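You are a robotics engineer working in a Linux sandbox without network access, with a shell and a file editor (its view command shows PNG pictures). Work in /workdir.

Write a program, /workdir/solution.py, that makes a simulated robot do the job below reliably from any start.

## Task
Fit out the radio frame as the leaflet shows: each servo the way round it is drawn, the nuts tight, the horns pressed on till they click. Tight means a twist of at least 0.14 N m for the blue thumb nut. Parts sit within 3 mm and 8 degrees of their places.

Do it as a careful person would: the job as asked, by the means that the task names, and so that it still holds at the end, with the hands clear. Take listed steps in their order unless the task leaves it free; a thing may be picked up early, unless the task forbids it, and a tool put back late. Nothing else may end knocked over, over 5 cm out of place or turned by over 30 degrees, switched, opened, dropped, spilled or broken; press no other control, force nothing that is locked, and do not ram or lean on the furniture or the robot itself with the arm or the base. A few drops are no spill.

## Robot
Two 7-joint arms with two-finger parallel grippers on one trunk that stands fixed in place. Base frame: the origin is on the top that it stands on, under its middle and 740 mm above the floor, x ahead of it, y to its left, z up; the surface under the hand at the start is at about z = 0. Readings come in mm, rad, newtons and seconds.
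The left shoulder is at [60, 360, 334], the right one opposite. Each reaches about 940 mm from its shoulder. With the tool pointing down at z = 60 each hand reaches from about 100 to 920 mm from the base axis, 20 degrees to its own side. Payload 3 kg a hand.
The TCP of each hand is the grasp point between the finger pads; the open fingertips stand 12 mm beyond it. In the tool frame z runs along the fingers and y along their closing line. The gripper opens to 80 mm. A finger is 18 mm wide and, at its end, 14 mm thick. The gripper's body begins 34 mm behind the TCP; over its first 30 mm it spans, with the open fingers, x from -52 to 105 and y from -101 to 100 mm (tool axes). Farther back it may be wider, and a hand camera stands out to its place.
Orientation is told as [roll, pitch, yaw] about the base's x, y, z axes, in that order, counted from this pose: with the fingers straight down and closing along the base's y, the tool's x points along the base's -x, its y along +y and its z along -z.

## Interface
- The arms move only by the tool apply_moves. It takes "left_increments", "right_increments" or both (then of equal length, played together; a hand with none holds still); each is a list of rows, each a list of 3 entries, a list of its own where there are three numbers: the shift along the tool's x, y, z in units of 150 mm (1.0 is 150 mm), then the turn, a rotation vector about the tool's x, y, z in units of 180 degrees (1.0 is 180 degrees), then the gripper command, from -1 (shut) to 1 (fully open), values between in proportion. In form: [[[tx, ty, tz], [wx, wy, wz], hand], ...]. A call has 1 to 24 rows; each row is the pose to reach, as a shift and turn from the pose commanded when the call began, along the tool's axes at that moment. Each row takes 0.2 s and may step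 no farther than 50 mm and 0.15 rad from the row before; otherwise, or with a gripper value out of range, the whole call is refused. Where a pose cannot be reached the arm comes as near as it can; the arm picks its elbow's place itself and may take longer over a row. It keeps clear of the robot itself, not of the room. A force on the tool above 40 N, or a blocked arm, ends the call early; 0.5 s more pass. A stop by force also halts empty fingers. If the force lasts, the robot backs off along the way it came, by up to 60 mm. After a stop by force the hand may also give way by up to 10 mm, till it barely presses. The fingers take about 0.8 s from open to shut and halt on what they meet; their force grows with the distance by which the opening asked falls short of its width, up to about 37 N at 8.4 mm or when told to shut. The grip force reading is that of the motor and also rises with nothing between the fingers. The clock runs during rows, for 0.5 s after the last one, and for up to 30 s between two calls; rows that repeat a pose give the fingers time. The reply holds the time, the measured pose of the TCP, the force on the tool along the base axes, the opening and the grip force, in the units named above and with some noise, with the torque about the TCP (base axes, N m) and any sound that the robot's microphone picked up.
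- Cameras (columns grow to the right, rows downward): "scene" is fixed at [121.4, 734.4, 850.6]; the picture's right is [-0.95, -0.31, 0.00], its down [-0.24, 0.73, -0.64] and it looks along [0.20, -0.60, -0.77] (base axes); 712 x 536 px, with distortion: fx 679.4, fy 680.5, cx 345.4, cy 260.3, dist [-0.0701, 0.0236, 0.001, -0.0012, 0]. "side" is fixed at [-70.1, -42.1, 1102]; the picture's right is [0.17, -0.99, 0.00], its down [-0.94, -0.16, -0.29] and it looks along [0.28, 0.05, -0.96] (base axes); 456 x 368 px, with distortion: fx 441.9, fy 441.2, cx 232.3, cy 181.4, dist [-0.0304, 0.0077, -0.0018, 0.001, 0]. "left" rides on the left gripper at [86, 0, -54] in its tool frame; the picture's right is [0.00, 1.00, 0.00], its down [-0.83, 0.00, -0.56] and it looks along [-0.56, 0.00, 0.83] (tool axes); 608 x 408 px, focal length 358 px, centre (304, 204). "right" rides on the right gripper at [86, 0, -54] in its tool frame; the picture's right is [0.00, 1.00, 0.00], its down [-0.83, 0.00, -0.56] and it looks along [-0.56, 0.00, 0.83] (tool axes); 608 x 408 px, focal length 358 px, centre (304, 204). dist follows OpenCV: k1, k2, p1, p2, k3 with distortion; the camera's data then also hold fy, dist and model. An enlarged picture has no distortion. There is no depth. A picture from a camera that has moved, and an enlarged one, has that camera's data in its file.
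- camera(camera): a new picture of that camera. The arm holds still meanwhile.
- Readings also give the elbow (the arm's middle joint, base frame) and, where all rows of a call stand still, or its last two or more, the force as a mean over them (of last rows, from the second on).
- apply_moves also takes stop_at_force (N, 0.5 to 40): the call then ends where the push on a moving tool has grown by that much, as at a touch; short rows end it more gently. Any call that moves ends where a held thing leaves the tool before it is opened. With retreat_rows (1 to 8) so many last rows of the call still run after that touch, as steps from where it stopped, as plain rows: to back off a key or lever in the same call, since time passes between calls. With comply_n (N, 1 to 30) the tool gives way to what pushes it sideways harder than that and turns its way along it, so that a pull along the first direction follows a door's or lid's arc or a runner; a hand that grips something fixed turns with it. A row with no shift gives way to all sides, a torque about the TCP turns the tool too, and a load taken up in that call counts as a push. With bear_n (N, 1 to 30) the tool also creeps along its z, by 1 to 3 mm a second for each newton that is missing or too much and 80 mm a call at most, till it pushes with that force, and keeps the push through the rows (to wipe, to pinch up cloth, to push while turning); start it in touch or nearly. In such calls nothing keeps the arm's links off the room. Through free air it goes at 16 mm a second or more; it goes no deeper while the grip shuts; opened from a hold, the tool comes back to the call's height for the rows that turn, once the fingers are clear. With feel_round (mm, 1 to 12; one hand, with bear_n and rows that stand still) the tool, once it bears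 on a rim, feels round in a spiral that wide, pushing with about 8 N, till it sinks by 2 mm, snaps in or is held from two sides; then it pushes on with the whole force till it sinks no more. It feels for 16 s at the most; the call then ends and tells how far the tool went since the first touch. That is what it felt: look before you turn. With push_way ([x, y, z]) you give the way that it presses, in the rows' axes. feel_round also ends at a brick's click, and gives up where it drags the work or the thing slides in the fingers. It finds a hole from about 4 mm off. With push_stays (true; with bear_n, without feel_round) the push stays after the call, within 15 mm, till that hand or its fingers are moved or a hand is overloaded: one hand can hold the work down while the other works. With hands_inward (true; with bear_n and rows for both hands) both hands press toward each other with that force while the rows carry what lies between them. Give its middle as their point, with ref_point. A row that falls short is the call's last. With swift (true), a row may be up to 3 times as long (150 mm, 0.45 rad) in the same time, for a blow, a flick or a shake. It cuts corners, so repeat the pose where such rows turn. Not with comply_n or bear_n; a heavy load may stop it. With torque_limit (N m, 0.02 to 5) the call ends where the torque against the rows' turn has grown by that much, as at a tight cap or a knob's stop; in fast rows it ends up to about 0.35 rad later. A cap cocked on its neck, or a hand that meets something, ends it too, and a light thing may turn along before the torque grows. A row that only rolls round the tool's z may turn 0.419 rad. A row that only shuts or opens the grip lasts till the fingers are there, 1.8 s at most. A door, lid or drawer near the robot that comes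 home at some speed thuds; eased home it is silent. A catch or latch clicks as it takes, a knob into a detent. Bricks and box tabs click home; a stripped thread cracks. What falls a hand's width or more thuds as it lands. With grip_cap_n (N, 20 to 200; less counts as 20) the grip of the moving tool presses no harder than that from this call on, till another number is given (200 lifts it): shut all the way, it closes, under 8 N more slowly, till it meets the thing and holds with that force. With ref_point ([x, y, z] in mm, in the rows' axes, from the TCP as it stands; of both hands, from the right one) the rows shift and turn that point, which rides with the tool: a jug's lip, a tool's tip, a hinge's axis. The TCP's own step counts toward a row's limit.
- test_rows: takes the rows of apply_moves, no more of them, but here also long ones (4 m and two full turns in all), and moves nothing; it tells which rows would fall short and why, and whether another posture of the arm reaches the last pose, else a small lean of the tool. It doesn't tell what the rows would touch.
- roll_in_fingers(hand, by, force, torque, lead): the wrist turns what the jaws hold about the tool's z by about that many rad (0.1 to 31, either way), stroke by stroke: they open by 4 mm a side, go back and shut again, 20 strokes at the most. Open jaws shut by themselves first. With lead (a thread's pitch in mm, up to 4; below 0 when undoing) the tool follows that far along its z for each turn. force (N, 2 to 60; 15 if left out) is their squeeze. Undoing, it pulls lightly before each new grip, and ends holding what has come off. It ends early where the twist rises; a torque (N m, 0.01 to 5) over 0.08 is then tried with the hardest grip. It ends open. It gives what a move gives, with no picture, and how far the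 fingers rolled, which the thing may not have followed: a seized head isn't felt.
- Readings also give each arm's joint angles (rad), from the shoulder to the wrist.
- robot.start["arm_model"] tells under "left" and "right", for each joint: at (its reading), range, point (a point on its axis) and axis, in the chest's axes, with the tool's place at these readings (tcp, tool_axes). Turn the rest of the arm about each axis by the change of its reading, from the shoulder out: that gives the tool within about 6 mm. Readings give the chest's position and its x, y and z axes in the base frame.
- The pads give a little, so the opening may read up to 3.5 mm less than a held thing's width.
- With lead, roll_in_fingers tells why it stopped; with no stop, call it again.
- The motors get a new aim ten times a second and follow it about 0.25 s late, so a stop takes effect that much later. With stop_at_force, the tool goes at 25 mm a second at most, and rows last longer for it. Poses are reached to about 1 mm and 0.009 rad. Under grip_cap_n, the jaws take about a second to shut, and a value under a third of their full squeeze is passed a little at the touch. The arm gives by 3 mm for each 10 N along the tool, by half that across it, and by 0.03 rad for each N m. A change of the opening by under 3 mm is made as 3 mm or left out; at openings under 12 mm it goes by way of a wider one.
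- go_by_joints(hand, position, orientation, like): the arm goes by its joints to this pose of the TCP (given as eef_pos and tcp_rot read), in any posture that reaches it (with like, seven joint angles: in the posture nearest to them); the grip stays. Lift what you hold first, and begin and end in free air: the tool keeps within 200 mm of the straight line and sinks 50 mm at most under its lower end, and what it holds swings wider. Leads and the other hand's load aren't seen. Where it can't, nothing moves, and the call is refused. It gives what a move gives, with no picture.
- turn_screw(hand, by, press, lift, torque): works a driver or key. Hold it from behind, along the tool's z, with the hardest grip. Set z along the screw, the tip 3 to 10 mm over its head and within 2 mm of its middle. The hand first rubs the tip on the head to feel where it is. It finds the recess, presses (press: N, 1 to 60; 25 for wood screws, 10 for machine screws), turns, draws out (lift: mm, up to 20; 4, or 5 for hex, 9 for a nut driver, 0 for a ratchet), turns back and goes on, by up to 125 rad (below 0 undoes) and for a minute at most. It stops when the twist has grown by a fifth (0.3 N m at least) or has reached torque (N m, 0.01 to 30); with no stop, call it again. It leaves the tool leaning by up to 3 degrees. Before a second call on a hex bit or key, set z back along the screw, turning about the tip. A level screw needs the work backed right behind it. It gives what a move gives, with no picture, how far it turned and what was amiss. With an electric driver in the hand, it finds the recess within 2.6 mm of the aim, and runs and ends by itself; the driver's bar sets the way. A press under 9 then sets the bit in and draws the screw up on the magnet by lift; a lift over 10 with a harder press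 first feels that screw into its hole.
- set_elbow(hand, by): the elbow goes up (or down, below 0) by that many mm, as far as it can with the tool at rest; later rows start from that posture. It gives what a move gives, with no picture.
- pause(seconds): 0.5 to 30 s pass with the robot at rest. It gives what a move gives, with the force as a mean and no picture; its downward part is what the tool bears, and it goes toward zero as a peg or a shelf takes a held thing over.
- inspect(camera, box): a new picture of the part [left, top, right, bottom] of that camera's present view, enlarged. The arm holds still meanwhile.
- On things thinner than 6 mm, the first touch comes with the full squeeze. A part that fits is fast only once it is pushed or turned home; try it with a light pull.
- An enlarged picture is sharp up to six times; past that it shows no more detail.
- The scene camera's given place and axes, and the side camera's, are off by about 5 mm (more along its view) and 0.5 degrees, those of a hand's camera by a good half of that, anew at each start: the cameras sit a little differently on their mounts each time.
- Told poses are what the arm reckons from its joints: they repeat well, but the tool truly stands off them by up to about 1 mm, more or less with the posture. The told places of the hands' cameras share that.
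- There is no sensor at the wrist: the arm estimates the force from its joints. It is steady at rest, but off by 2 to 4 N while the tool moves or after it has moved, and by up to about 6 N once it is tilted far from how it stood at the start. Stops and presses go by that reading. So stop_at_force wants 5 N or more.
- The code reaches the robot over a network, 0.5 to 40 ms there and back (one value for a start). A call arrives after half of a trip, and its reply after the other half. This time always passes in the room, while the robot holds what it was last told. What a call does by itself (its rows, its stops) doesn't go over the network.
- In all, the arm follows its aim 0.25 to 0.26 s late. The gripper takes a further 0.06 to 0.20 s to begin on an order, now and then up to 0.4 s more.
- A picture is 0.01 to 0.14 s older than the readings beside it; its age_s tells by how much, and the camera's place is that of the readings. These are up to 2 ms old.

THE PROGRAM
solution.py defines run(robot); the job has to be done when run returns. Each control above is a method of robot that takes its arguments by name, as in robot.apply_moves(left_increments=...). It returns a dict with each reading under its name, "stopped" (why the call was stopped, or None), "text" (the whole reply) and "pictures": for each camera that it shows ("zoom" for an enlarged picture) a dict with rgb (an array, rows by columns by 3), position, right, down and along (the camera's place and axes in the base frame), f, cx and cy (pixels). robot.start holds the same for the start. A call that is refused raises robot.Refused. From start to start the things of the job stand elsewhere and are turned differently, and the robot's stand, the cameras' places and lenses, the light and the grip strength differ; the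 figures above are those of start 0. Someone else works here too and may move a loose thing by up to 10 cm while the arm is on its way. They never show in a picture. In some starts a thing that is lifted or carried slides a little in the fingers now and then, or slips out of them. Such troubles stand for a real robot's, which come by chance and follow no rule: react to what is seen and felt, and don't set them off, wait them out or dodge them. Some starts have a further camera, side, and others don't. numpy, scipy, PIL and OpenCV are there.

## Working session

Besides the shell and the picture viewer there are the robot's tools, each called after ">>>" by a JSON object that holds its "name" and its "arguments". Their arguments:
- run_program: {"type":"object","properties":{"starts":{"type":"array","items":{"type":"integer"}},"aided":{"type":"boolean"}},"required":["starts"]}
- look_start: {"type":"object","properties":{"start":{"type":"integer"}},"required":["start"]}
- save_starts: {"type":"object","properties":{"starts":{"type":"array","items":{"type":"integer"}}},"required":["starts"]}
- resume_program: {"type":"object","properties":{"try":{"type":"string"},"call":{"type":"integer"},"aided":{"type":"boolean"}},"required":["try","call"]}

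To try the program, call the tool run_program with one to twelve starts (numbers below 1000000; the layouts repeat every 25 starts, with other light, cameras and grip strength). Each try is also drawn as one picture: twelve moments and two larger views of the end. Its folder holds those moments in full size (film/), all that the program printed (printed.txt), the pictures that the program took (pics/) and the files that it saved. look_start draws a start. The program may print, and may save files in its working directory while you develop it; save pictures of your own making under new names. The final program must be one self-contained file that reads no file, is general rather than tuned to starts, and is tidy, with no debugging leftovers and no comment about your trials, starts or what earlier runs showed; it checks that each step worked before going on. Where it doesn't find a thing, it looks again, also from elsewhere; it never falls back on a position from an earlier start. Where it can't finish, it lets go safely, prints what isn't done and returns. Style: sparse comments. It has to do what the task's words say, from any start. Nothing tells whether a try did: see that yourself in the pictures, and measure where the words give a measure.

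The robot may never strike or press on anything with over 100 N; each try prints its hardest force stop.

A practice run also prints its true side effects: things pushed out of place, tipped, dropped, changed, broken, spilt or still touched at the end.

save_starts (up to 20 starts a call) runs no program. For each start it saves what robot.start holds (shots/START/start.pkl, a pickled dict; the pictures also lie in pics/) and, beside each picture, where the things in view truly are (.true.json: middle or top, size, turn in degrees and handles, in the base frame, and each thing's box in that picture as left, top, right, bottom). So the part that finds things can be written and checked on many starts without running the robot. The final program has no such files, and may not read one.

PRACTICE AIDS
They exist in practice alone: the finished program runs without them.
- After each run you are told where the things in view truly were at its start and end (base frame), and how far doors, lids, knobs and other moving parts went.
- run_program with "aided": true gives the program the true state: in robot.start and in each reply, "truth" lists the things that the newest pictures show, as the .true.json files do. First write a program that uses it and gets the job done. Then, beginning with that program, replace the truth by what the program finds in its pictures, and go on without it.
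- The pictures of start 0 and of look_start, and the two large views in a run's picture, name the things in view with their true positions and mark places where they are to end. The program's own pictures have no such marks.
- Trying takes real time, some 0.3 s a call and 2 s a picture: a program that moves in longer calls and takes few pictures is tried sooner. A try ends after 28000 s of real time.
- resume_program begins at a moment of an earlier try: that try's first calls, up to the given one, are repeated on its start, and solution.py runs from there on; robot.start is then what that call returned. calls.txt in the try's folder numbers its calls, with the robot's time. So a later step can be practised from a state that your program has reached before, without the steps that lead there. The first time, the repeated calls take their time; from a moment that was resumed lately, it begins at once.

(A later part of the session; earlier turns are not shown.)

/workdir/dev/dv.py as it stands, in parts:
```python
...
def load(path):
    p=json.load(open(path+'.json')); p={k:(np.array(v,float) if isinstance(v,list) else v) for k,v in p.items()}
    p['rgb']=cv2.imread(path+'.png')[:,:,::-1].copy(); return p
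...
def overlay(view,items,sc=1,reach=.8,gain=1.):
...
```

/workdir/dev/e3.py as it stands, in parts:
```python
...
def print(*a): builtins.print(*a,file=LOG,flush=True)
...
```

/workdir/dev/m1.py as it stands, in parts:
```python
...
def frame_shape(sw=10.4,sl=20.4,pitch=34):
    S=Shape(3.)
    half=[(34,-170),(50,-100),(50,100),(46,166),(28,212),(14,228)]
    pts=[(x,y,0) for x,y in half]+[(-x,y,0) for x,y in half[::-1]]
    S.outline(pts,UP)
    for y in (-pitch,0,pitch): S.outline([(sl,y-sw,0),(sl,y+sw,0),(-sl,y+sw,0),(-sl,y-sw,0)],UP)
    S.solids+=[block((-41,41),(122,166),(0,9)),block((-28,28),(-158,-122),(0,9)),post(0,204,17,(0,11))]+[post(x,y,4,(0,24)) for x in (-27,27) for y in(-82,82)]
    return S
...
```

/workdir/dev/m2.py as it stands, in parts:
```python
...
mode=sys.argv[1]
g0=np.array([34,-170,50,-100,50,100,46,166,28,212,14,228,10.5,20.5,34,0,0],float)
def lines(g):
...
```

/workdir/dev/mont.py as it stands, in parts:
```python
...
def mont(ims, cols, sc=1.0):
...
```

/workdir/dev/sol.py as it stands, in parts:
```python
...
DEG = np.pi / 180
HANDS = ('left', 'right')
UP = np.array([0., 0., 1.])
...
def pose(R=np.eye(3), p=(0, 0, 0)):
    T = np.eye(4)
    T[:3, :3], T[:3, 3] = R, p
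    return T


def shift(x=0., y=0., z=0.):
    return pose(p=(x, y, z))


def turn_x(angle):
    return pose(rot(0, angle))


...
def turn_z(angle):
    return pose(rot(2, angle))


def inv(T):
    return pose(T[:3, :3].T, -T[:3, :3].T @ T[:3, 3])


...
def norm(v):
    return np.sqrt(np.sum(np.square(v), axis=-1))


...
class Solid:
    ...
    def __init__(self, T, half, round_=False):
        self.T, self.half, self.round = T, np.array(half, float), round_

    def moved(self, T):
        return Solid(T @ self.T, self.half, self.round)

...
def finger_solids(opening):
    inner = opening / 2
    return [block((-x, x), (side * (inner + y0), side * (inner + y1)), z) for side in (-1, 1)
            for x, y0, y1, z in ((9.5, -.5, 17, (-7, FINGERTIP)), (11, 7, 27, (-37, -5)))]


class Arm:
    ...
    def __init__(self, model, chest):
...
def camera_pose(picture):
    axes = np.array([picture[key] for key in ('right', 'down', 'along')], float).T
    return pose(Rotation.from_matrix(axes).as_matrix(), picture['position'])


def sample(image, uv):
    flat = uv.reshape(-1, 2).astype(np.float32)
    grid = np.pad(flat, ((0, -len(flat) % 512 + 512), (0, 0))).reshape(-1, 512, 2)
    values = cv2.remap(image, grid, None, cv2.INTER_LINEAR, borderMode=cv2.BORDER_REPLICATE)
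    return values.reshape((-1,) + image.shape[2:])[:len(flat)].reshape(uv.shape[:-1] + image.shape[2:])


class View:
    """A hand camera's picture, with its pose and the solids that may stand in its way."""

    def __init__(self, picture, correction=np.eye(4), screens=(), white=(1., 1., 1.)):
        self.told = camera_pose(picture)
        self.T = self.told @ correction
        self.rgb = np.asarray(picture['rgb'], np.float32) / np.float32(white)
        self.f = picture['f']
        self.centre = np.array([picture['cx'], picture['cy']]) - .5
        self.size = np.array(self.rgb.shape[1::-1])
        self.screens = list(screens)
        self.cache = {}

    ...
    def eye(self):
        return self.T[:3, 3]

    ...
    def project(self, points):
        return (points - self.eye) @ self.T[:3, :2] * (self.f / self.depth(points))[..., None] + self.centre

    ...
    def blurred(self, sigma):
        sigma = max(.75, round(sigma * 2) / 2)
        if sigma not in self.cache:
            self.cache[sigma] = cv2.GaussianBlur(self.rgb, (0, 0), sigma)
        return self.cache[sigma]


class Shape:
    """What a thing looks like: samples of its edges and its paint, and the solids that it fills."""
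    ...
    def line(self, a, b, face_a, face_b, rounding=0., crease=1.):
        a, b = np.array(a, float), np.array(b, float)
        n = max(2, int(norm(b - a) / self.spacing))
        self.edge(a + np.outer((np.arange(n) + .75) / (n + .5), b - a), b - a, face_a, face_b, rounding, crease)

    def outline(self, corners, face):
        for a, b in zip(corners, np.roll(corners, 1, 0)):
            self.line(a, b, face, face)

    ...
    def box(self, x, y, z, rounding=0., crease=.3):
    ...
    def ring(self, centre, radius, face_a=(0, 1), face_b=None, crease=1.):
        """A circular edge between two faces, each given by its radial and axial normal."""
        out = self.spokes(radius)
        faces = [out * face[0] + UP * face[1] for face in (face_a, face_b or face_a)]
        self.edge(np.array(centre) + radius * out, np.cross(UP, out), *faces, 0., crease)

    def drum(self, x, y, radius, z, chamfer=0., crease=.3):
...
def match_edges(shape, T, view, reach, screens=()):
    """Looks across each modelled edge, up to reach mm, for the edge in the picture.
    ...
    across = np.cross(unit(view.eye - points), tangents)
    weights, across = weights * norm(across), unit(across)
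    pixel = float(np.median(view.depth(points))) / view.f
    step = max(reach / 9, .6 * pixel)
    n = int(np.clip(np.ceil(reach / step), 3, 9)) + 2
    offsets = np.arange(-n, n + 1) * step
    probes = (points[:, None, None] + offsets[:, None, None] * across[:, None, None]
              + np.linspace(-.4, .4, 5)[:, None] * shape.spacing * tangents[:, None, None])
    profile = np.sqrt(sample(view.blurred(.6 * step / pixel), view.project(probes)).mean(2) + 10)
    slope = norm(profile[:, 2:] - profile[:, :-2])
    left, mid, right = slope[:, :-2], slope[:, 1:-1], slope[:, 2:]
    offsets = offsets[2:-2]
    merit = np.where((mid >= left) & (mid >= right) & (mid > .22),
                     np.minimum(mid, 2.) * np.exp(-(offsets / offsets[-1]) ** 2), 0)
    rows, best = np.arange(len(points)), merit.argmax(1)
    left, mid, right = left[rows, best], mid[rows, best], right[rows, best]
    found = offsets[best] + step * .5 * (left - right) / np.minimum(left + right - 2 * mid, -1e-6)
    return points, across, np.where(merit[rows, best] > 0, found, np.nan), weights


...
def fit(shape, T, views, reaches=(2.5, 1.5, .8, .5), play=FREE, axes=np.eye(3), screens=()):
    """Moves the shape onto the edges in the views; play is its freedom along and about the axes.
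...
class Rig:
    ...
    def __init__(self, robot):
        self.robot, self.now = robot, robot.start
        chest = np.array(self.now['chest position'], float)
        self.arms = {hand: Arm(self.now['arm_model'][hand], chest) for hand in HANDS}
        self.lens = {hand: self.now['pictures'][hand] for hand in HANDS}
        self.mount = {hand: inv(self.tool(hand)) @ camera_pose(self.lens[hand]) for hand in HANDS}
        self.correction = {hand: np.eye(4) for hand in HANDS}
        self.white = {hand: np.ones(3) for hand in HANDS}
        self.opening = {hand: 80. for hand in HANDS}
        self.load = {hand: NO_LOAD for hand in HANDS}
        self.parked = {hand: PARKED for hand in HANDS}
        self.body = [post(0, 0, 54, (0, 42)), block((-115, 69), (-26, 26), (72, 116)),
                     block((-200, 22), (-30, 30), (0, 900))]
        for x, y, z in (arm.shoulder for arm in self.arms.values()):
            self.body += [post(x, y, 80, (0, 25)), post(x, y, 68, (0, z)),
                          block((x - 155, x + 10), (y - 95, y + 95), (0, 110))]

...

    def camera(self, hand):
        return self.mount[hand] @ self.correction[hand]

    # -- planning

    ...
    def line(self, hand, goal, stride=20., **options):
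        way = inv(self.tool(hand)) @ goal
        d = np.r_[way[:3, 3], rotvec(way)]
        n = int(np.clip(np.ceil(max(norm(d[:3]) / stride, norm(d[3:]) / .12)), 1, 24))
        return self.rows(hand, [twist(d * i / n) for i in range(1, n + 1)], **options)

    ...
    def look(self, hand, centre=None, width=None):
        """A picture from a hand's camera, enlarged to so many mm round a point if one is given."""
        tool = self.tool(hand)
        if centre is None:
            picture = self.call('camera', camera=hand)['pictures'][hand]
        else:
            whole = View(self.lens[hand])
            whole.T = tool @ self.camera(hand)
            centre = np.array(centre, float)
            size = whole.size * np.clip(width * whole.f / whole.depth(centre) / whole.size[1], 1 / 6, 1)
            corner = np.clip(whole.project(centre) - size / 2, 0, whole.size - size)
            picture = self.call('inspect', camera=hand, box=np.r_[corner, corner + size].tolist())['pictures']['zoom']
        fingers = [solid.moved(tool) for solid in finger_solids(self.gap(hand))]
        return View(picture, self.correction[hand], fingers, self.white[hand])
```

```bash
cd /workdir; python3 - <<'E'
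p='src/c_vision.py'; s=open(p).read()
s=s.replace("""    profile = np.sqrt(sample(view.blurred(.6 * step / pixel), view.project(probes)).mean(2) + 10)
    slope = norm(profile[:, 2:] - profile[:, :-2])
    left, mid, right = slope[:, :-2], slope[:, 1:-1], slope[:, 2:]
    offsets = offsets[2:-2]
    merit = np.where((mid >= left) & (mid >= right) & (mid > .22),
                     np.minimum(mid, 2.) * np.exp(-(offsets / offsets[-1]) ** 2), 0)
""","""    profile = sample(view.blurred(.6 * step / pixel), view.project(probes)).mean(2)
    slope = norm(profile[:, 2:] - profile[:, :-2])
    left, mid, right = slope[:, :-2], slope[:, 1:-1], slope[:, 2:]
    offsets, contrast = offsets[2:-2], mid / np.sqrt(profile[:, 2:-2].mean(2) + 10)
    merit = np.where((mid >= left) & (mid >= right) & (contrast > .5),
                     np.minimum(contrast, 4.) * np.exp(-(offsets / offsets[-1]) ** 2), 0)
""")
open(p,'w').write(s)
E
dev/build.sh; cd dev; sed -i 's/(34,-170),(50,-100),(50,100),(46,166),(28,212),(14,228)/(34,-172),(50,-100),(50,100),(46,165),(28,210),(14,226)/' m1.py; sed -i 's/34,-170,50,-100,50,100,46,166,28,212,14,228/34,-172,50,-100,50,100,46,165,28,210,14,226/' m2.py; python3 m2.py tool
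cd ..; python3 - <<'E'
p='src/c_vision.py'; s=open(p).read()
s=s.replace("""    def __init__(self, picture, correction=np.eye(4), screens=(), white=(1., 1., 1.)):
        self.told = camera_pose(picture)
        self.T = self.told @ correction
""","""    def __init__(self, picture, tool, camera, screens=(), white=(1., 1., 1.)):
        self.tool, self.T = tool, tool @ camera
""")
open(p,'w').write(s)
p='src/e_rig.py'; s=open(p).read()
s=s.replace("""        self.mount = {hand: inv(self.tool(hand)) @ camera_pose(self.lens[hand]) for hand in HANDS}
        self.correction = {hand: np.eye(4) for hand in HANDS}
""","""        self.camera = {hand: inv(self.tool(hand)) @ camera_pose(self.lens[hand]) for hand in HANDS}
""")
s=s.replace("""    def camera(self, hand):
        return self.mount[hand] @ self.correction[hand]

""","")
s=s.replace("""            whole = View(self.lens[hand])
            whole.T = tool @ self.camera(hand)
""","""            whole = View(self.lens[hand], tool, self.camera[hand])
""")
s=s.replace("View(picture, self.correction[hand], fingers, self.white[hand])","View(picture, tool, self.camera[hand], fingers, self.white[hand])")
open(p,'w').write(s)
E
dev/build.sh; cd dev; cat > m3.py <<'E'
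from dv import *
from sol import *
np.set_printoptions(precision=2,suppress=True,linewidth=170)
DATA={s:pickle.load(open(f'../runs/007_start{s}/data.pkl','rb')) for s in (0,14,15)}
CAL=pickle.load(open('cal_tool.pkl','rb'))
MOUNT = pose(np.array([[0, 1, 0], [-.8268, 0, -.5625], [-.5625, 0, .8268]]).T, (86, 0, -54))
def views(s,key):
    out={}
    for tag,h,pic,tool,q in DATA[s]:
        name=tag if isinstance(tag,str) else tag['name']
        if key in name:
            v=View(pic,tool,MOUNT@CAL[s,h][0],[f.moved(tool) for f in finger_solids(80)]); v.tag=tag; v.F=CAL[s,h][1]; v.hand=h
            out.setdefault(str(tag)+h,[]).append(v)
    return list(out.values())
if __name__=='__main__':
    ims=[]
    for s,k in ((15,'servo'),(14,'yellow'),(15,'weight'),(0,'battery'),(0,'bar')):
        for vs in views(s,k):
            for v in vs: ims.append(v.rgb[::-1,::-1,::-1].astype(np.uint8))
    cv2.imwrite('../v/a.png',mont(ims,4,.8))
E
python3 m3.py
```

```text
tool 253.85392220649393 g [  32.97 -175.83   49.89  -99.59   49.89   99.16   45.8   164.47   27.63  209.85   14.    226.     10.4    20.35   33.9     0.2     0.19]
(0, 'left') [ 1.54 -0.94  4.87 -3.42 -6.99  1.07  0.49  1.79 -0.7  -0.08 -0.65  0.99]
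(0, 'right') [-0.28 -3.57 -0.33 -0.28  1.21  1.59 -0.5   1.85 -0.9  -1.    0.53  0.52]
(14, 'left') [-1.79  1.7  -3.49 -1.52 -2.4   1.59 -0.36  1.89 -0.87 -0.1  -0.24  0.17]
(14, 'right') [ 3.27 -0.39  1.91  0.23 -6.3  -2.78  0.19  2.29 -1.31 -0.29 -0.83 -0.31]
(15, 'left') [ 0.38  0.06  0.24 -1.11 -1.02 -0.38  0.52  2.37 -0.8   0.19 -0.09 -0.28]
(15, 'right') [-0.96  1.69 -1.58 -0.27  0.18 -3.19  0.34  2.   -0.71 -0.51  0.44 -0.03]
view noise [0.11 0.1  0.12 0.19 0.19 0.56] px rms 0.1133618043901877
```

View /workdir/v/a.png

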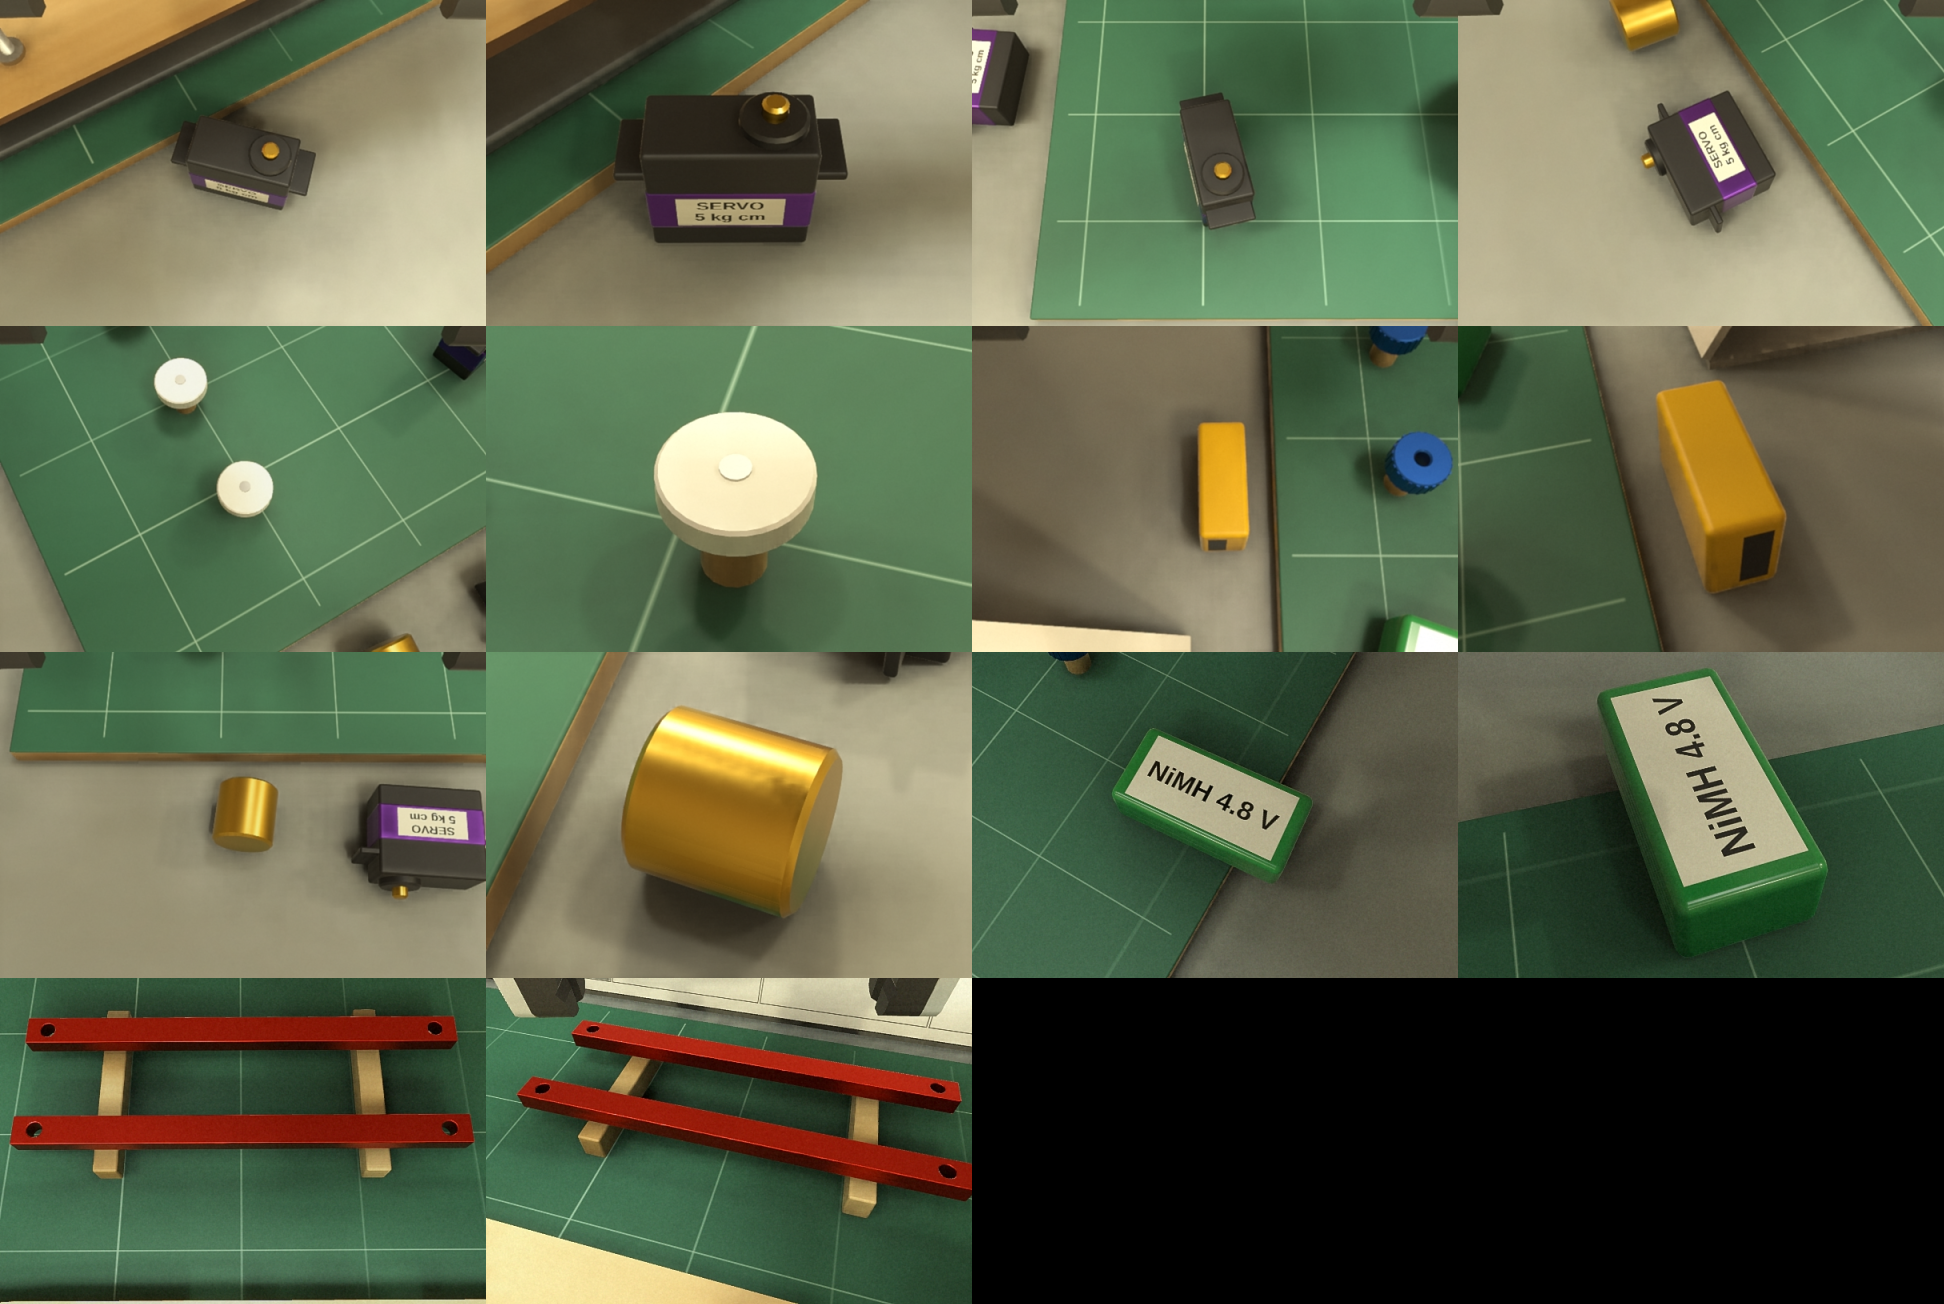

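```bash
cd /workdir/dev; cat > m4.py <<'E'
from m3 import *
def servo(h=37,r=.8,t0=27,t1=29.5,tw=9.5,tr=.4,bx=10,br=7,b1=39,sr=3,b0=9,bt=22,lx=13,l0=10,l1=21,ch=.5):
    S=Shape(1.5); S.box((-20,20),(-10,10),(0,h),r); S.box((-27,27),(-tw,tw),(t0,t1),tr)
    S.drum(bx,0,br,(h,b1)); S.drum(bx,0,sr,(b1-ch,43),ch,.6)
    for s in(-1,1):
        for z in(b0,bt): S.line((-19,10*s,z),(19,10*s,z),(0,s,0),(0,s,0)); S.line((20*s,-9,z),(20*s,9,z),(s,0,0),(s,0,0))
        S.outline([(-lx,10.1*s,l0),(lx,10.1*s,l0),(lx,10.1*s,l1),(-lx,10.1*s,l1)],(0,s,0))
    return S
def battery(r=3,lx=31,ly=14):
    S=Shape(2); S.box((-36,36),(-17,17),(0,22),r,.1); S.outline([(-lx,-ly,22.1),(lx,-ly,22.1),(lx,ly,22.1),(-lx,ly,22.1)],UP); return S
def receiver(r=2,sy=9,s0=8,s1=15,L=23):
    S=Shape(1.5); S.box((-L,L),(-13,13),(0,18),r,.1); S.outline([(-L-.1,-sy,s0),(-L-.1,sy,s0),(-L-.1,sy,s1),(-L-.1,-sy,s1)],(-1,0,0)); return S
def horn(z0=4.5,ch=.5,dot=2.2,top=9):
    S=Shape(1); S.drum(0,0,11,(z0,top),ch); S.ring((0,0,top+.1),dot); return S
def nut(R=10.3,z0=4,ch=.6,hole=2.5):
    S=Shape(1); S.drum(0,0,R,(z0,14),ch); S.ring((0,0,13.5),hole); return S
def weight(ch=1):
    S=Shape(1); S.drum(0,0,12,(0,24),ch,.6); return S
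def bar(r=.4,hx=82,hr=3):
    S=Shape(2); S.box((-91,91),(-6,6),(0,8),r)
    for s in(-1,1): S.ring((s*hx,0,8),hr)
    return S
import inspect,sys
ims=[]
for key,f,H in (('standard',servo,43),('battery',battery,22),('yellow',receiver,18),('horn',horn,9),('nut',nut,14),('weight',weight,24),('bar',bar,8)):
    P={k:v.default for k,v in inspect.signature(f).parameters.items()}; S=f(); cases=[]
    for s in DATA:
        for vs in views(s,key):
            t=vs[0].tag
            if t['tilt']==0: hyp=[turn_z((t['yaw']+a)*DEG) for a in (0,90,180,270)]
            elif t['tilt']==90: hyp=[turn_z((t['yaw']+a)*DEG)@turn_x(b*DEG) for a in (0,90,180,270) for b in(-90,90)]
            else: continue
            T,sh=max((fit(S,shift(*t['centre'])@R@shift(z=-H/2),vs) for R in hyp),key=lambda r:sum(r[1]))
            if min(sh)>.35: cases+=[(T,v) for v in vs]
    def cost(P):
        S=f(**P); c=0
        for T,v in cases:
            T,_=fit(S,T,[v],(1,.7),play=(.3,.3,.3,.005,.005,.01)); p,a,o,w=match_edges(S,T,v,1.)
            c+=np.sum(w*np.minimum(np.abs(np.nan_to_num(o,nan=1)),1))/w.sum()
        return c/len(cases)
    best=cost(P)
    for st in (1,.5,.25,.1):
        for k in P:
            for d in(st,-st):
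                while True:
                    Q=dict(P); Q[k]=round(Q[k]+d,2)
                    if Q[k]<0.05: break
                    c=cost(Q)
                    if c<best-2e-4: best,P=c,Q
                    else: break
    print(key,len(cases),round(best,3),P)
    S=f(**P)
    for T,v in ([cases[1],cases[-1],cases[-3]] if key=='standard' else [cases[1]]):
        T,_=fit(S,T,[v],(1,.7),play=(.3,.3,.3,.005,.005,.01)); ims.append(overlay(v,[(S,T)],gain=1.3))
cv2.imwrite('../v/a.png',mont(ims,3))
E
time python3 m4.py
```

```text
standard 9 0.21 {'h': 36.35, 'r': 1.55, 't0': 26.5, 't1': 28.75, 'tw': 9.0, 'tr': 0.9, 'bx': 10, 'br': 7.2, 'b1': 39.5, 'sr': 3, 'b0': 8.9, 'bt': 22.75, 'lx': 13, 'l0': 9, 'l1': 21, 'ch': 0.25}
battery 6 0.111 {'r': 3.55, 'lx': 30.6, 'ly': 13.75}
yellow 4 0.049 {'r': 2.5, 'sy': 9, 's0': 8, 's1': 15.1, 'L': 22.9}
horn 4 0.122 {'z0': 3.75, 'ch': 0.5, 'dot': 2.2, 'top': 9}
nut 6 0.169 {'R': 10.3, 'z0': 4.0, 'ch': 0.25, 'hole': 2.85}
weight 6 0.148 {'ch': 1.1}
bar 6 0.159 {'r': 0.5, 'hx': 82, 'hr': 2.9}
real	0m42.945s
user	0m43.022s
sys	0m0.104s
```

View /workdir/v/a.png

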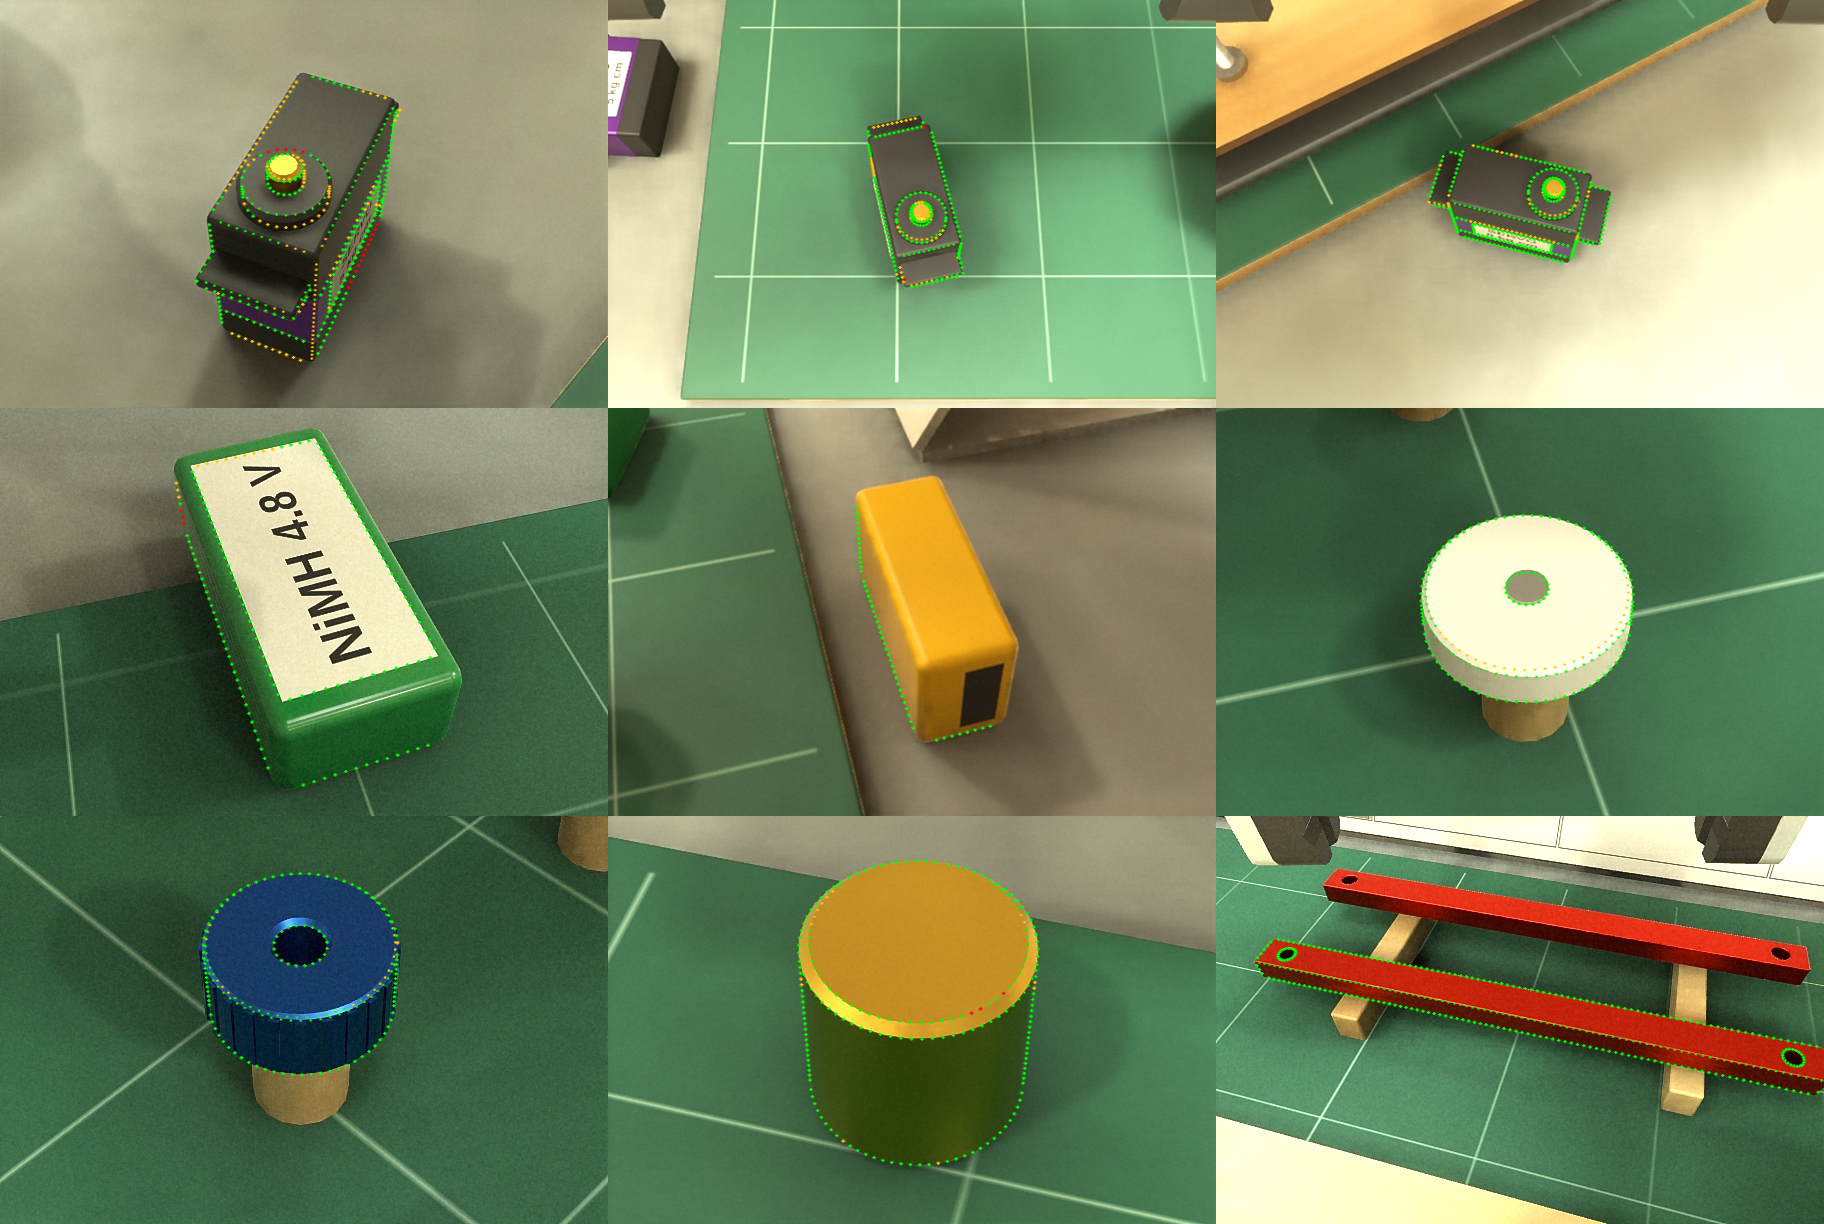

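```bash
cd /workdir && ls . src dev runs v | head -120 && cat src/a_geom.py src/b_arm.py
```

```text
.:
dev
pics
runs
shots
solution.py
src
start0
v

dev:
build.sh
cal_told.pkl
cal_tool.pkl
dv.py
e1.py
e2.py
e3.py
e4.py
lib0.py
m1.py
m2.py
m3.py
m4.py
mont.py
sol.py

runs:
003_start0
004_start0
005_start0
005_start14
005_start15
005_start6
006_start0
007_start0
007_start14
007_start15

src:
a_geom.py
b_arm.py
c_vision.py
e_rig.py

v:
a.png
b.png
c.png
"""Fits out the radio frame: servos, clamp bars, thumb nuts, horns, receiver, battery, weight.

Lengths are in mm, angles in rad, and poses are 4x4 matrices in the robot's base frame.
"""
import itertools

import cv2
import numpy as np
from scipy.spatial.transform import Rotation

DEG = np.pi / 180
HANDS = ('left', 'right')
UP = np.array([0., 0., 1.])


class Trouble(Exception):
    """A step did not work out."""


# ---------------------------------------------------------------- geometry

def rot(axis, angle):
    angle = np.asarray(angle, float)
    i, j = (axis + 1) % 3, (axis + 2) % 3
    R = np.zeros(angle.shape + (3, 3))
    R[..., axis, axis] = 1
    R[..., i, i] = R[..., j, j] = np.cos(angle)
    R[..., j, i] = np.sin(angle)
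    R[..., i, j] = -R[..., j, i]
    return R


def pose(R=np.eye(3), p=(0, 0, 0)):
    T = np.eye(4)
    T[:3, :3], T[:3, 3] = R, p
    return T


def shift(x=0., y=0., z=0.):
    return pose(p=(x, y, z))


def turn_x(angle):
    return pose(rot(0, angle))


def turn_y(angle):
    return pose(rot(1, angle))


def turn_z(angle):
    return pose(rot(2, angle))


def inv(T):
    return pose(T[:3, :3].T, -T[:3, :3].T @ T[:3, 3])


def carry(T, points):
    return np.asarray(points, float) @ T[:3, :3].T + T[:3, 3]


def norm(v):
    return np.sqrt(np.sum(np.square(v), axis=-1))


def unit(v):
    return v / np.maximum(norm(v), 1e-9)[..., None]


def rotvec(R):
    return Rotation.from_matrix(R[:3, :3]).as_rotvec()


def twist(d):
    return pose(Rotation.from_rotvec(d[3:]).as_matrix(), d[:3])


def apart(A, B):
    """Distance and angle between two poses."""
    return norm(A[:3, 3] - B[:3, 3]), norm(rotvec(inv(A) @ B))


def heading(T):
    return np.arctan2(T[1, 0], T[0, 0])


def lean(T):
    return np.arccos(np.clip(T[2, 2], -1, 1))


def wrap(angle):
    return (angle + np.pi) % (2 * np.pi) - np.pi


def swing(a, b):
    """The least rotation that takes direction a to direction b."""
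    axis = np.cross(a, b)
    return Rotation.from_rotvec(unit(axis) * np.arctan2(norm(axis), a @ b)).as_matrix()


def other(hand):
    return 'right' if hand == 'left' else 'left'


DOWN = pose(np.diag([-1., 1., -1.]))


class Solid:
    """A box, or a cylinder about its z axis."""

    def __init__(self, T, half, round_=False):
        self.T, self.half, self.round = T, np.array(half, float), round_

    def moved(self, T):
        return Solid(T @ self.T, self.half, self.round)

    def local(self, points):
        return (points - self.T[:3, 3]) @ self.T[:3, :3]

    def distance(self, points):
        p = self.local(points)
        if self.round:
            d = np.stack([norm(p[..., :2]), np.abs(p[..., 2])], -1) - self.half[1:]
        else:
            d = np.abs(p) - self.half
        return norm(np.maximum(d, 0)) + np.minimum(d.max(-1), 0)

    def hides(self, points, eye, grow=0.):
        """Which points this solid screens from the eye."""
        p = self.local(points)
        d = self.local(eye) - p
        d[np.abs(d) < 1e-9] = 1e-9
        half = np.maximum(self.half + grow, .05)
        a, b = (-half - p) / d, (half - p) / d
        near, far = np.minimum(a, b).max(1), np.maximum(a, b).min(1)
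        if self.round:
            dd = np.sum(d[:, :2] ** 2, 1)
            mid = -np.sum(p[:, :2] * d[:, :2], 1) / dd
            span = np.sqrt(np.maximum(mid ** 2 - (np.sum(p[:, :2] ** 2, 1) - half[0] ** 2) / dd, 0))
            near, far = np.maximum(near, mid - span), np.minimum(far, mid + span)
        return (np.maximum(near, 0) < np.minimum(far, 1))


def block(x, y, z):
    ends = np.array([x, y, z], float)
    return Solid(pose(p=ends.mean(1)), np.abs(ends[:, 1] - ends[:, 0]) / 2)


def post(x, y, radius, z):
    return Solid(shift(x, y, np.mean(z)), (radius, radius, abs(z[1] - z[0]) / 2), True)


def clearance(centres, radii, solids):
    """Least gap between each set of spheres (..., n, 3) and the solids."""
    gap = np.full(centres.shape[:-2], 60.)
    flat = centres.reshape(-1, 3)
    low, high = flat.min(0) - radii.max() - 60, flat.max(0) + radii.max() + 60
    for solid in solids:
        reach = np.abs(solid.T[:3, :3]) @ solid.half
        if np.all(solid.T[:3, 3] + reach > low) and np.all(solid.T[:3, 3] - reach < high):
            gap = np.minimum(gap, (solid.distance(centres) - radii).min(-1))
    return gap


# ---------------------------------------------------------------- arm kinematics

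FINGERTIP = 12.
CAMERA_MOUNT = pose(np.array([[0, 1, 0], [-.8268, 0, -.5625], [-.5625, 0, .8268]]).T, (86, 0, -54))
PALM = np.array([(0, y, -57, 23) for y in np.linspace(-82, 82, 9)]
                + [(0, y, -85, 33) for y in np.linspace(-70, 70, 5)]
                + [(-35, 0, -75, 30), (92, 0, -63, 33), (60, 0, -85, 20), (45, 0, -125, 40)], float)
# Spheres round the links: the link, its joint (shoulder, elbow, wrist), offset and radius.
LINKS = np.array([(0, 0, 0, -70, 0, 62), (1, 0, 0, 70, 0, 62), (1, 0, 0, 35, 70, 62),
                  (1, 0, 0, 0, 140, 62), (1, 0, 0, 0, 220, 62), (2, 1, -40, -30, -40, 60),
                  (2, 1, 0, -58, 0, 57), (3, 1, 0, 58, 0, 57), (3, 1, -60, 20, 60, 60),
                  (4, 2, 0, 0, -240, 60), (4, 2, 0, 35, -175, 55), (4, 2, 0, 70, -115, 42),
                  (4, 2, 0, 80, -55, 42), (4, 2, 0, 78, 0, 54), (4, 2, 0, 10, 0, 56),
                  (5, 2, -86, 0, -35, 48), (5, 2, -86, 0, 15, 48), (5, 2, -88, 0, 72, 47)], float)


def finger_spheres(opening):
    tips = [(x, y, z, 2) for x in (-7, 0, 7) for y in (2, 7, 12) for z in (10, 4, -3)]
    shanks = [(x, y, z, 6) for x in (-4.5, 4.5) for y, z in ((13, -9), (17, -16), (21, -23), (21, -31))]
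    one = np.array(tips + shanks, float) + (0, opening / 2, 0, 0)
    return np.vstack([one, one * (1, -1, 1, 1)])


def finger_solids(opening):
    inner = opening / 2
    return [block((-x, x), (side * (inner + y0), side * (inner + y1)), z) for side in (-1, 1)
            for x, y0, y1, z in ((9.5, -.5, 17, (-7, FINGERTIP)), (11, 7, 27, (-37, -5)))]


class Arm:
    """Forward and inverse kinematics, taken from the robot's own arm model."""

    def __init__(self, model, chest):
        axes, points = np.array(model['axis'], float), np.array(model['point'], float)
        tool = pose(np.array(model['tool_axes'], float).T, model['tcp'])
        for i, angle in enumerate(model['at']):
            R = Rotation.from_rotvec(-angle * unit(axes[i])).as_matrix()
            undo = pose(R, points[i] - R @ points[i])
            axes[i + 1:], points[i + 1:] = axes[i + 1:] @ R.T, carry(undo, points[i + 1:])
            tool = undo @ tool
        self.sign = np.sign([axes[i, 2 - i % 2] for i in range(7)])
        self.limits = np.array(model['range'], float)
        self.shoulder = points[0] + chest
        self.upper = (points[3] - points[0]) * (1, 0, 1)
        self.fore = (points[4] - points[3]) * (1, 0, 1)
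        self.tip = (tool[:3, 3] - points[4]) * (1, 0, 1)
        self.tool = Rotation.from_matrix(tool[:3, :3]).as_matrix()

    def frames(self, q):
        angles, R = np.atleast_2d(q) * self.sign, [np.eye(3)]
        for i in range(7):
            R.append(R[-1] @ rot(2 - i % 2, angles[:, i]))
        R = np.stack(R[1:], 1)
        elbow = self.shoulder + R[:, 2] @ self.upper
        wrist = elbow + R[:, 3] @ self.fore
        return R, np.stack([np.broadcast_to(self.shoulder, elbow.shape), elbow, wrist], 1)

    def tool_poses(self, q):
        R, joints = self.frames(q)
        T = np.tile(np.eye(4), (len(R), 1, 1))
        T[:, :3, :3], T[:, :3, 3] = R[:, 6] @ self.tool, joints[:, 2] + R[:, 5] @ self.tip
        return T

    def link_centres(self, q):
        R, joints = self.frames(q)
        link, joint = LINKS[:, :2].astype(int).T
        return joints[:, joint] + np.einsum('nkij,kj->nki', R[:, link], LINKS[:, 2:5])

    def postures(self, T, step=.04):
        """All postures that reach the pose, sampled along the last joint."""
        t7 = np.arange(*self.limits[6], step) * self.sign[6]
        R6 = T[:3, :3] @ self.tool.T @ rot(2, -t7)
        d = T[:3, 3] - R6 @ self.tip - self.shoulder
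        a, b = norm(self.upper), norm(self.fore)
        found = []
        with np.errstate(invalid='ignore'):
            t4 = (np.arccos((np.sum(d * d, 1) - a * a - b * b) / (2 * a * b))
                  + np.arctan2(*self.upper[::2]) - np.arctan2(*self.fore[::2]))
            u = rot(1, -t4) @ self.upper + self.fore
            v = np.einsum('nij,ni->nj', R6, d)
            for bend in (1, -1):
                t6 = wrap(bend * np.arccos(u[:, 2] / norm(v[:, ::2])) - np.arctan2(v[:, 0], v[:, 2]))
                w = np.einsum('nij,nj->ni', rot(1, t6), v)
                t5 = wrap(np.arctan2(0, u[:, 0]) - np.arctan2(w[:, 1], w[:, 0]))
                R3 = R6 @ rot(1, -t6) @ rot(2, -t5) @ rot(1, -t4)
                for s in (1, -1):
                    found.append(np.stack([np.arctan2(s * R3[:, 1, 2], s * R3[:, 0, 2]),
                                           s * np.arccos(R3[:, 2, 2]),
                                           np.arctan2(s * R3[:, 2, 1], -s * R3[:, 2, 0]),
                                           t4, t5, t6, t7], 1))
            q = np.vstack(found) * self.sign
            return q[self.room(q).min(1) > .03]

    def room(self, q):
        return np.minimum(q - self.limits[:, 0], self.limits[:, 1] - q)

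    def strain(self, q):
        """How awkward postures are: near a joint's end, a straight wrist, a swung elbow."""
        tight = np.maximum(1 - self.room(q) / (.4, .3, .4, .12, .4, .3, .4), 0)
        straight = np.maximum(1 - q[:, 5] / .45, 0)
        return (3 * np.sum(tight ** 2, 1) + np.minimum(straight, 1.3) ** 2
                + .08 * (q[:, 0] ** 2 + q[:, 2] ** 2 + q[:, 4] ** 2))
```

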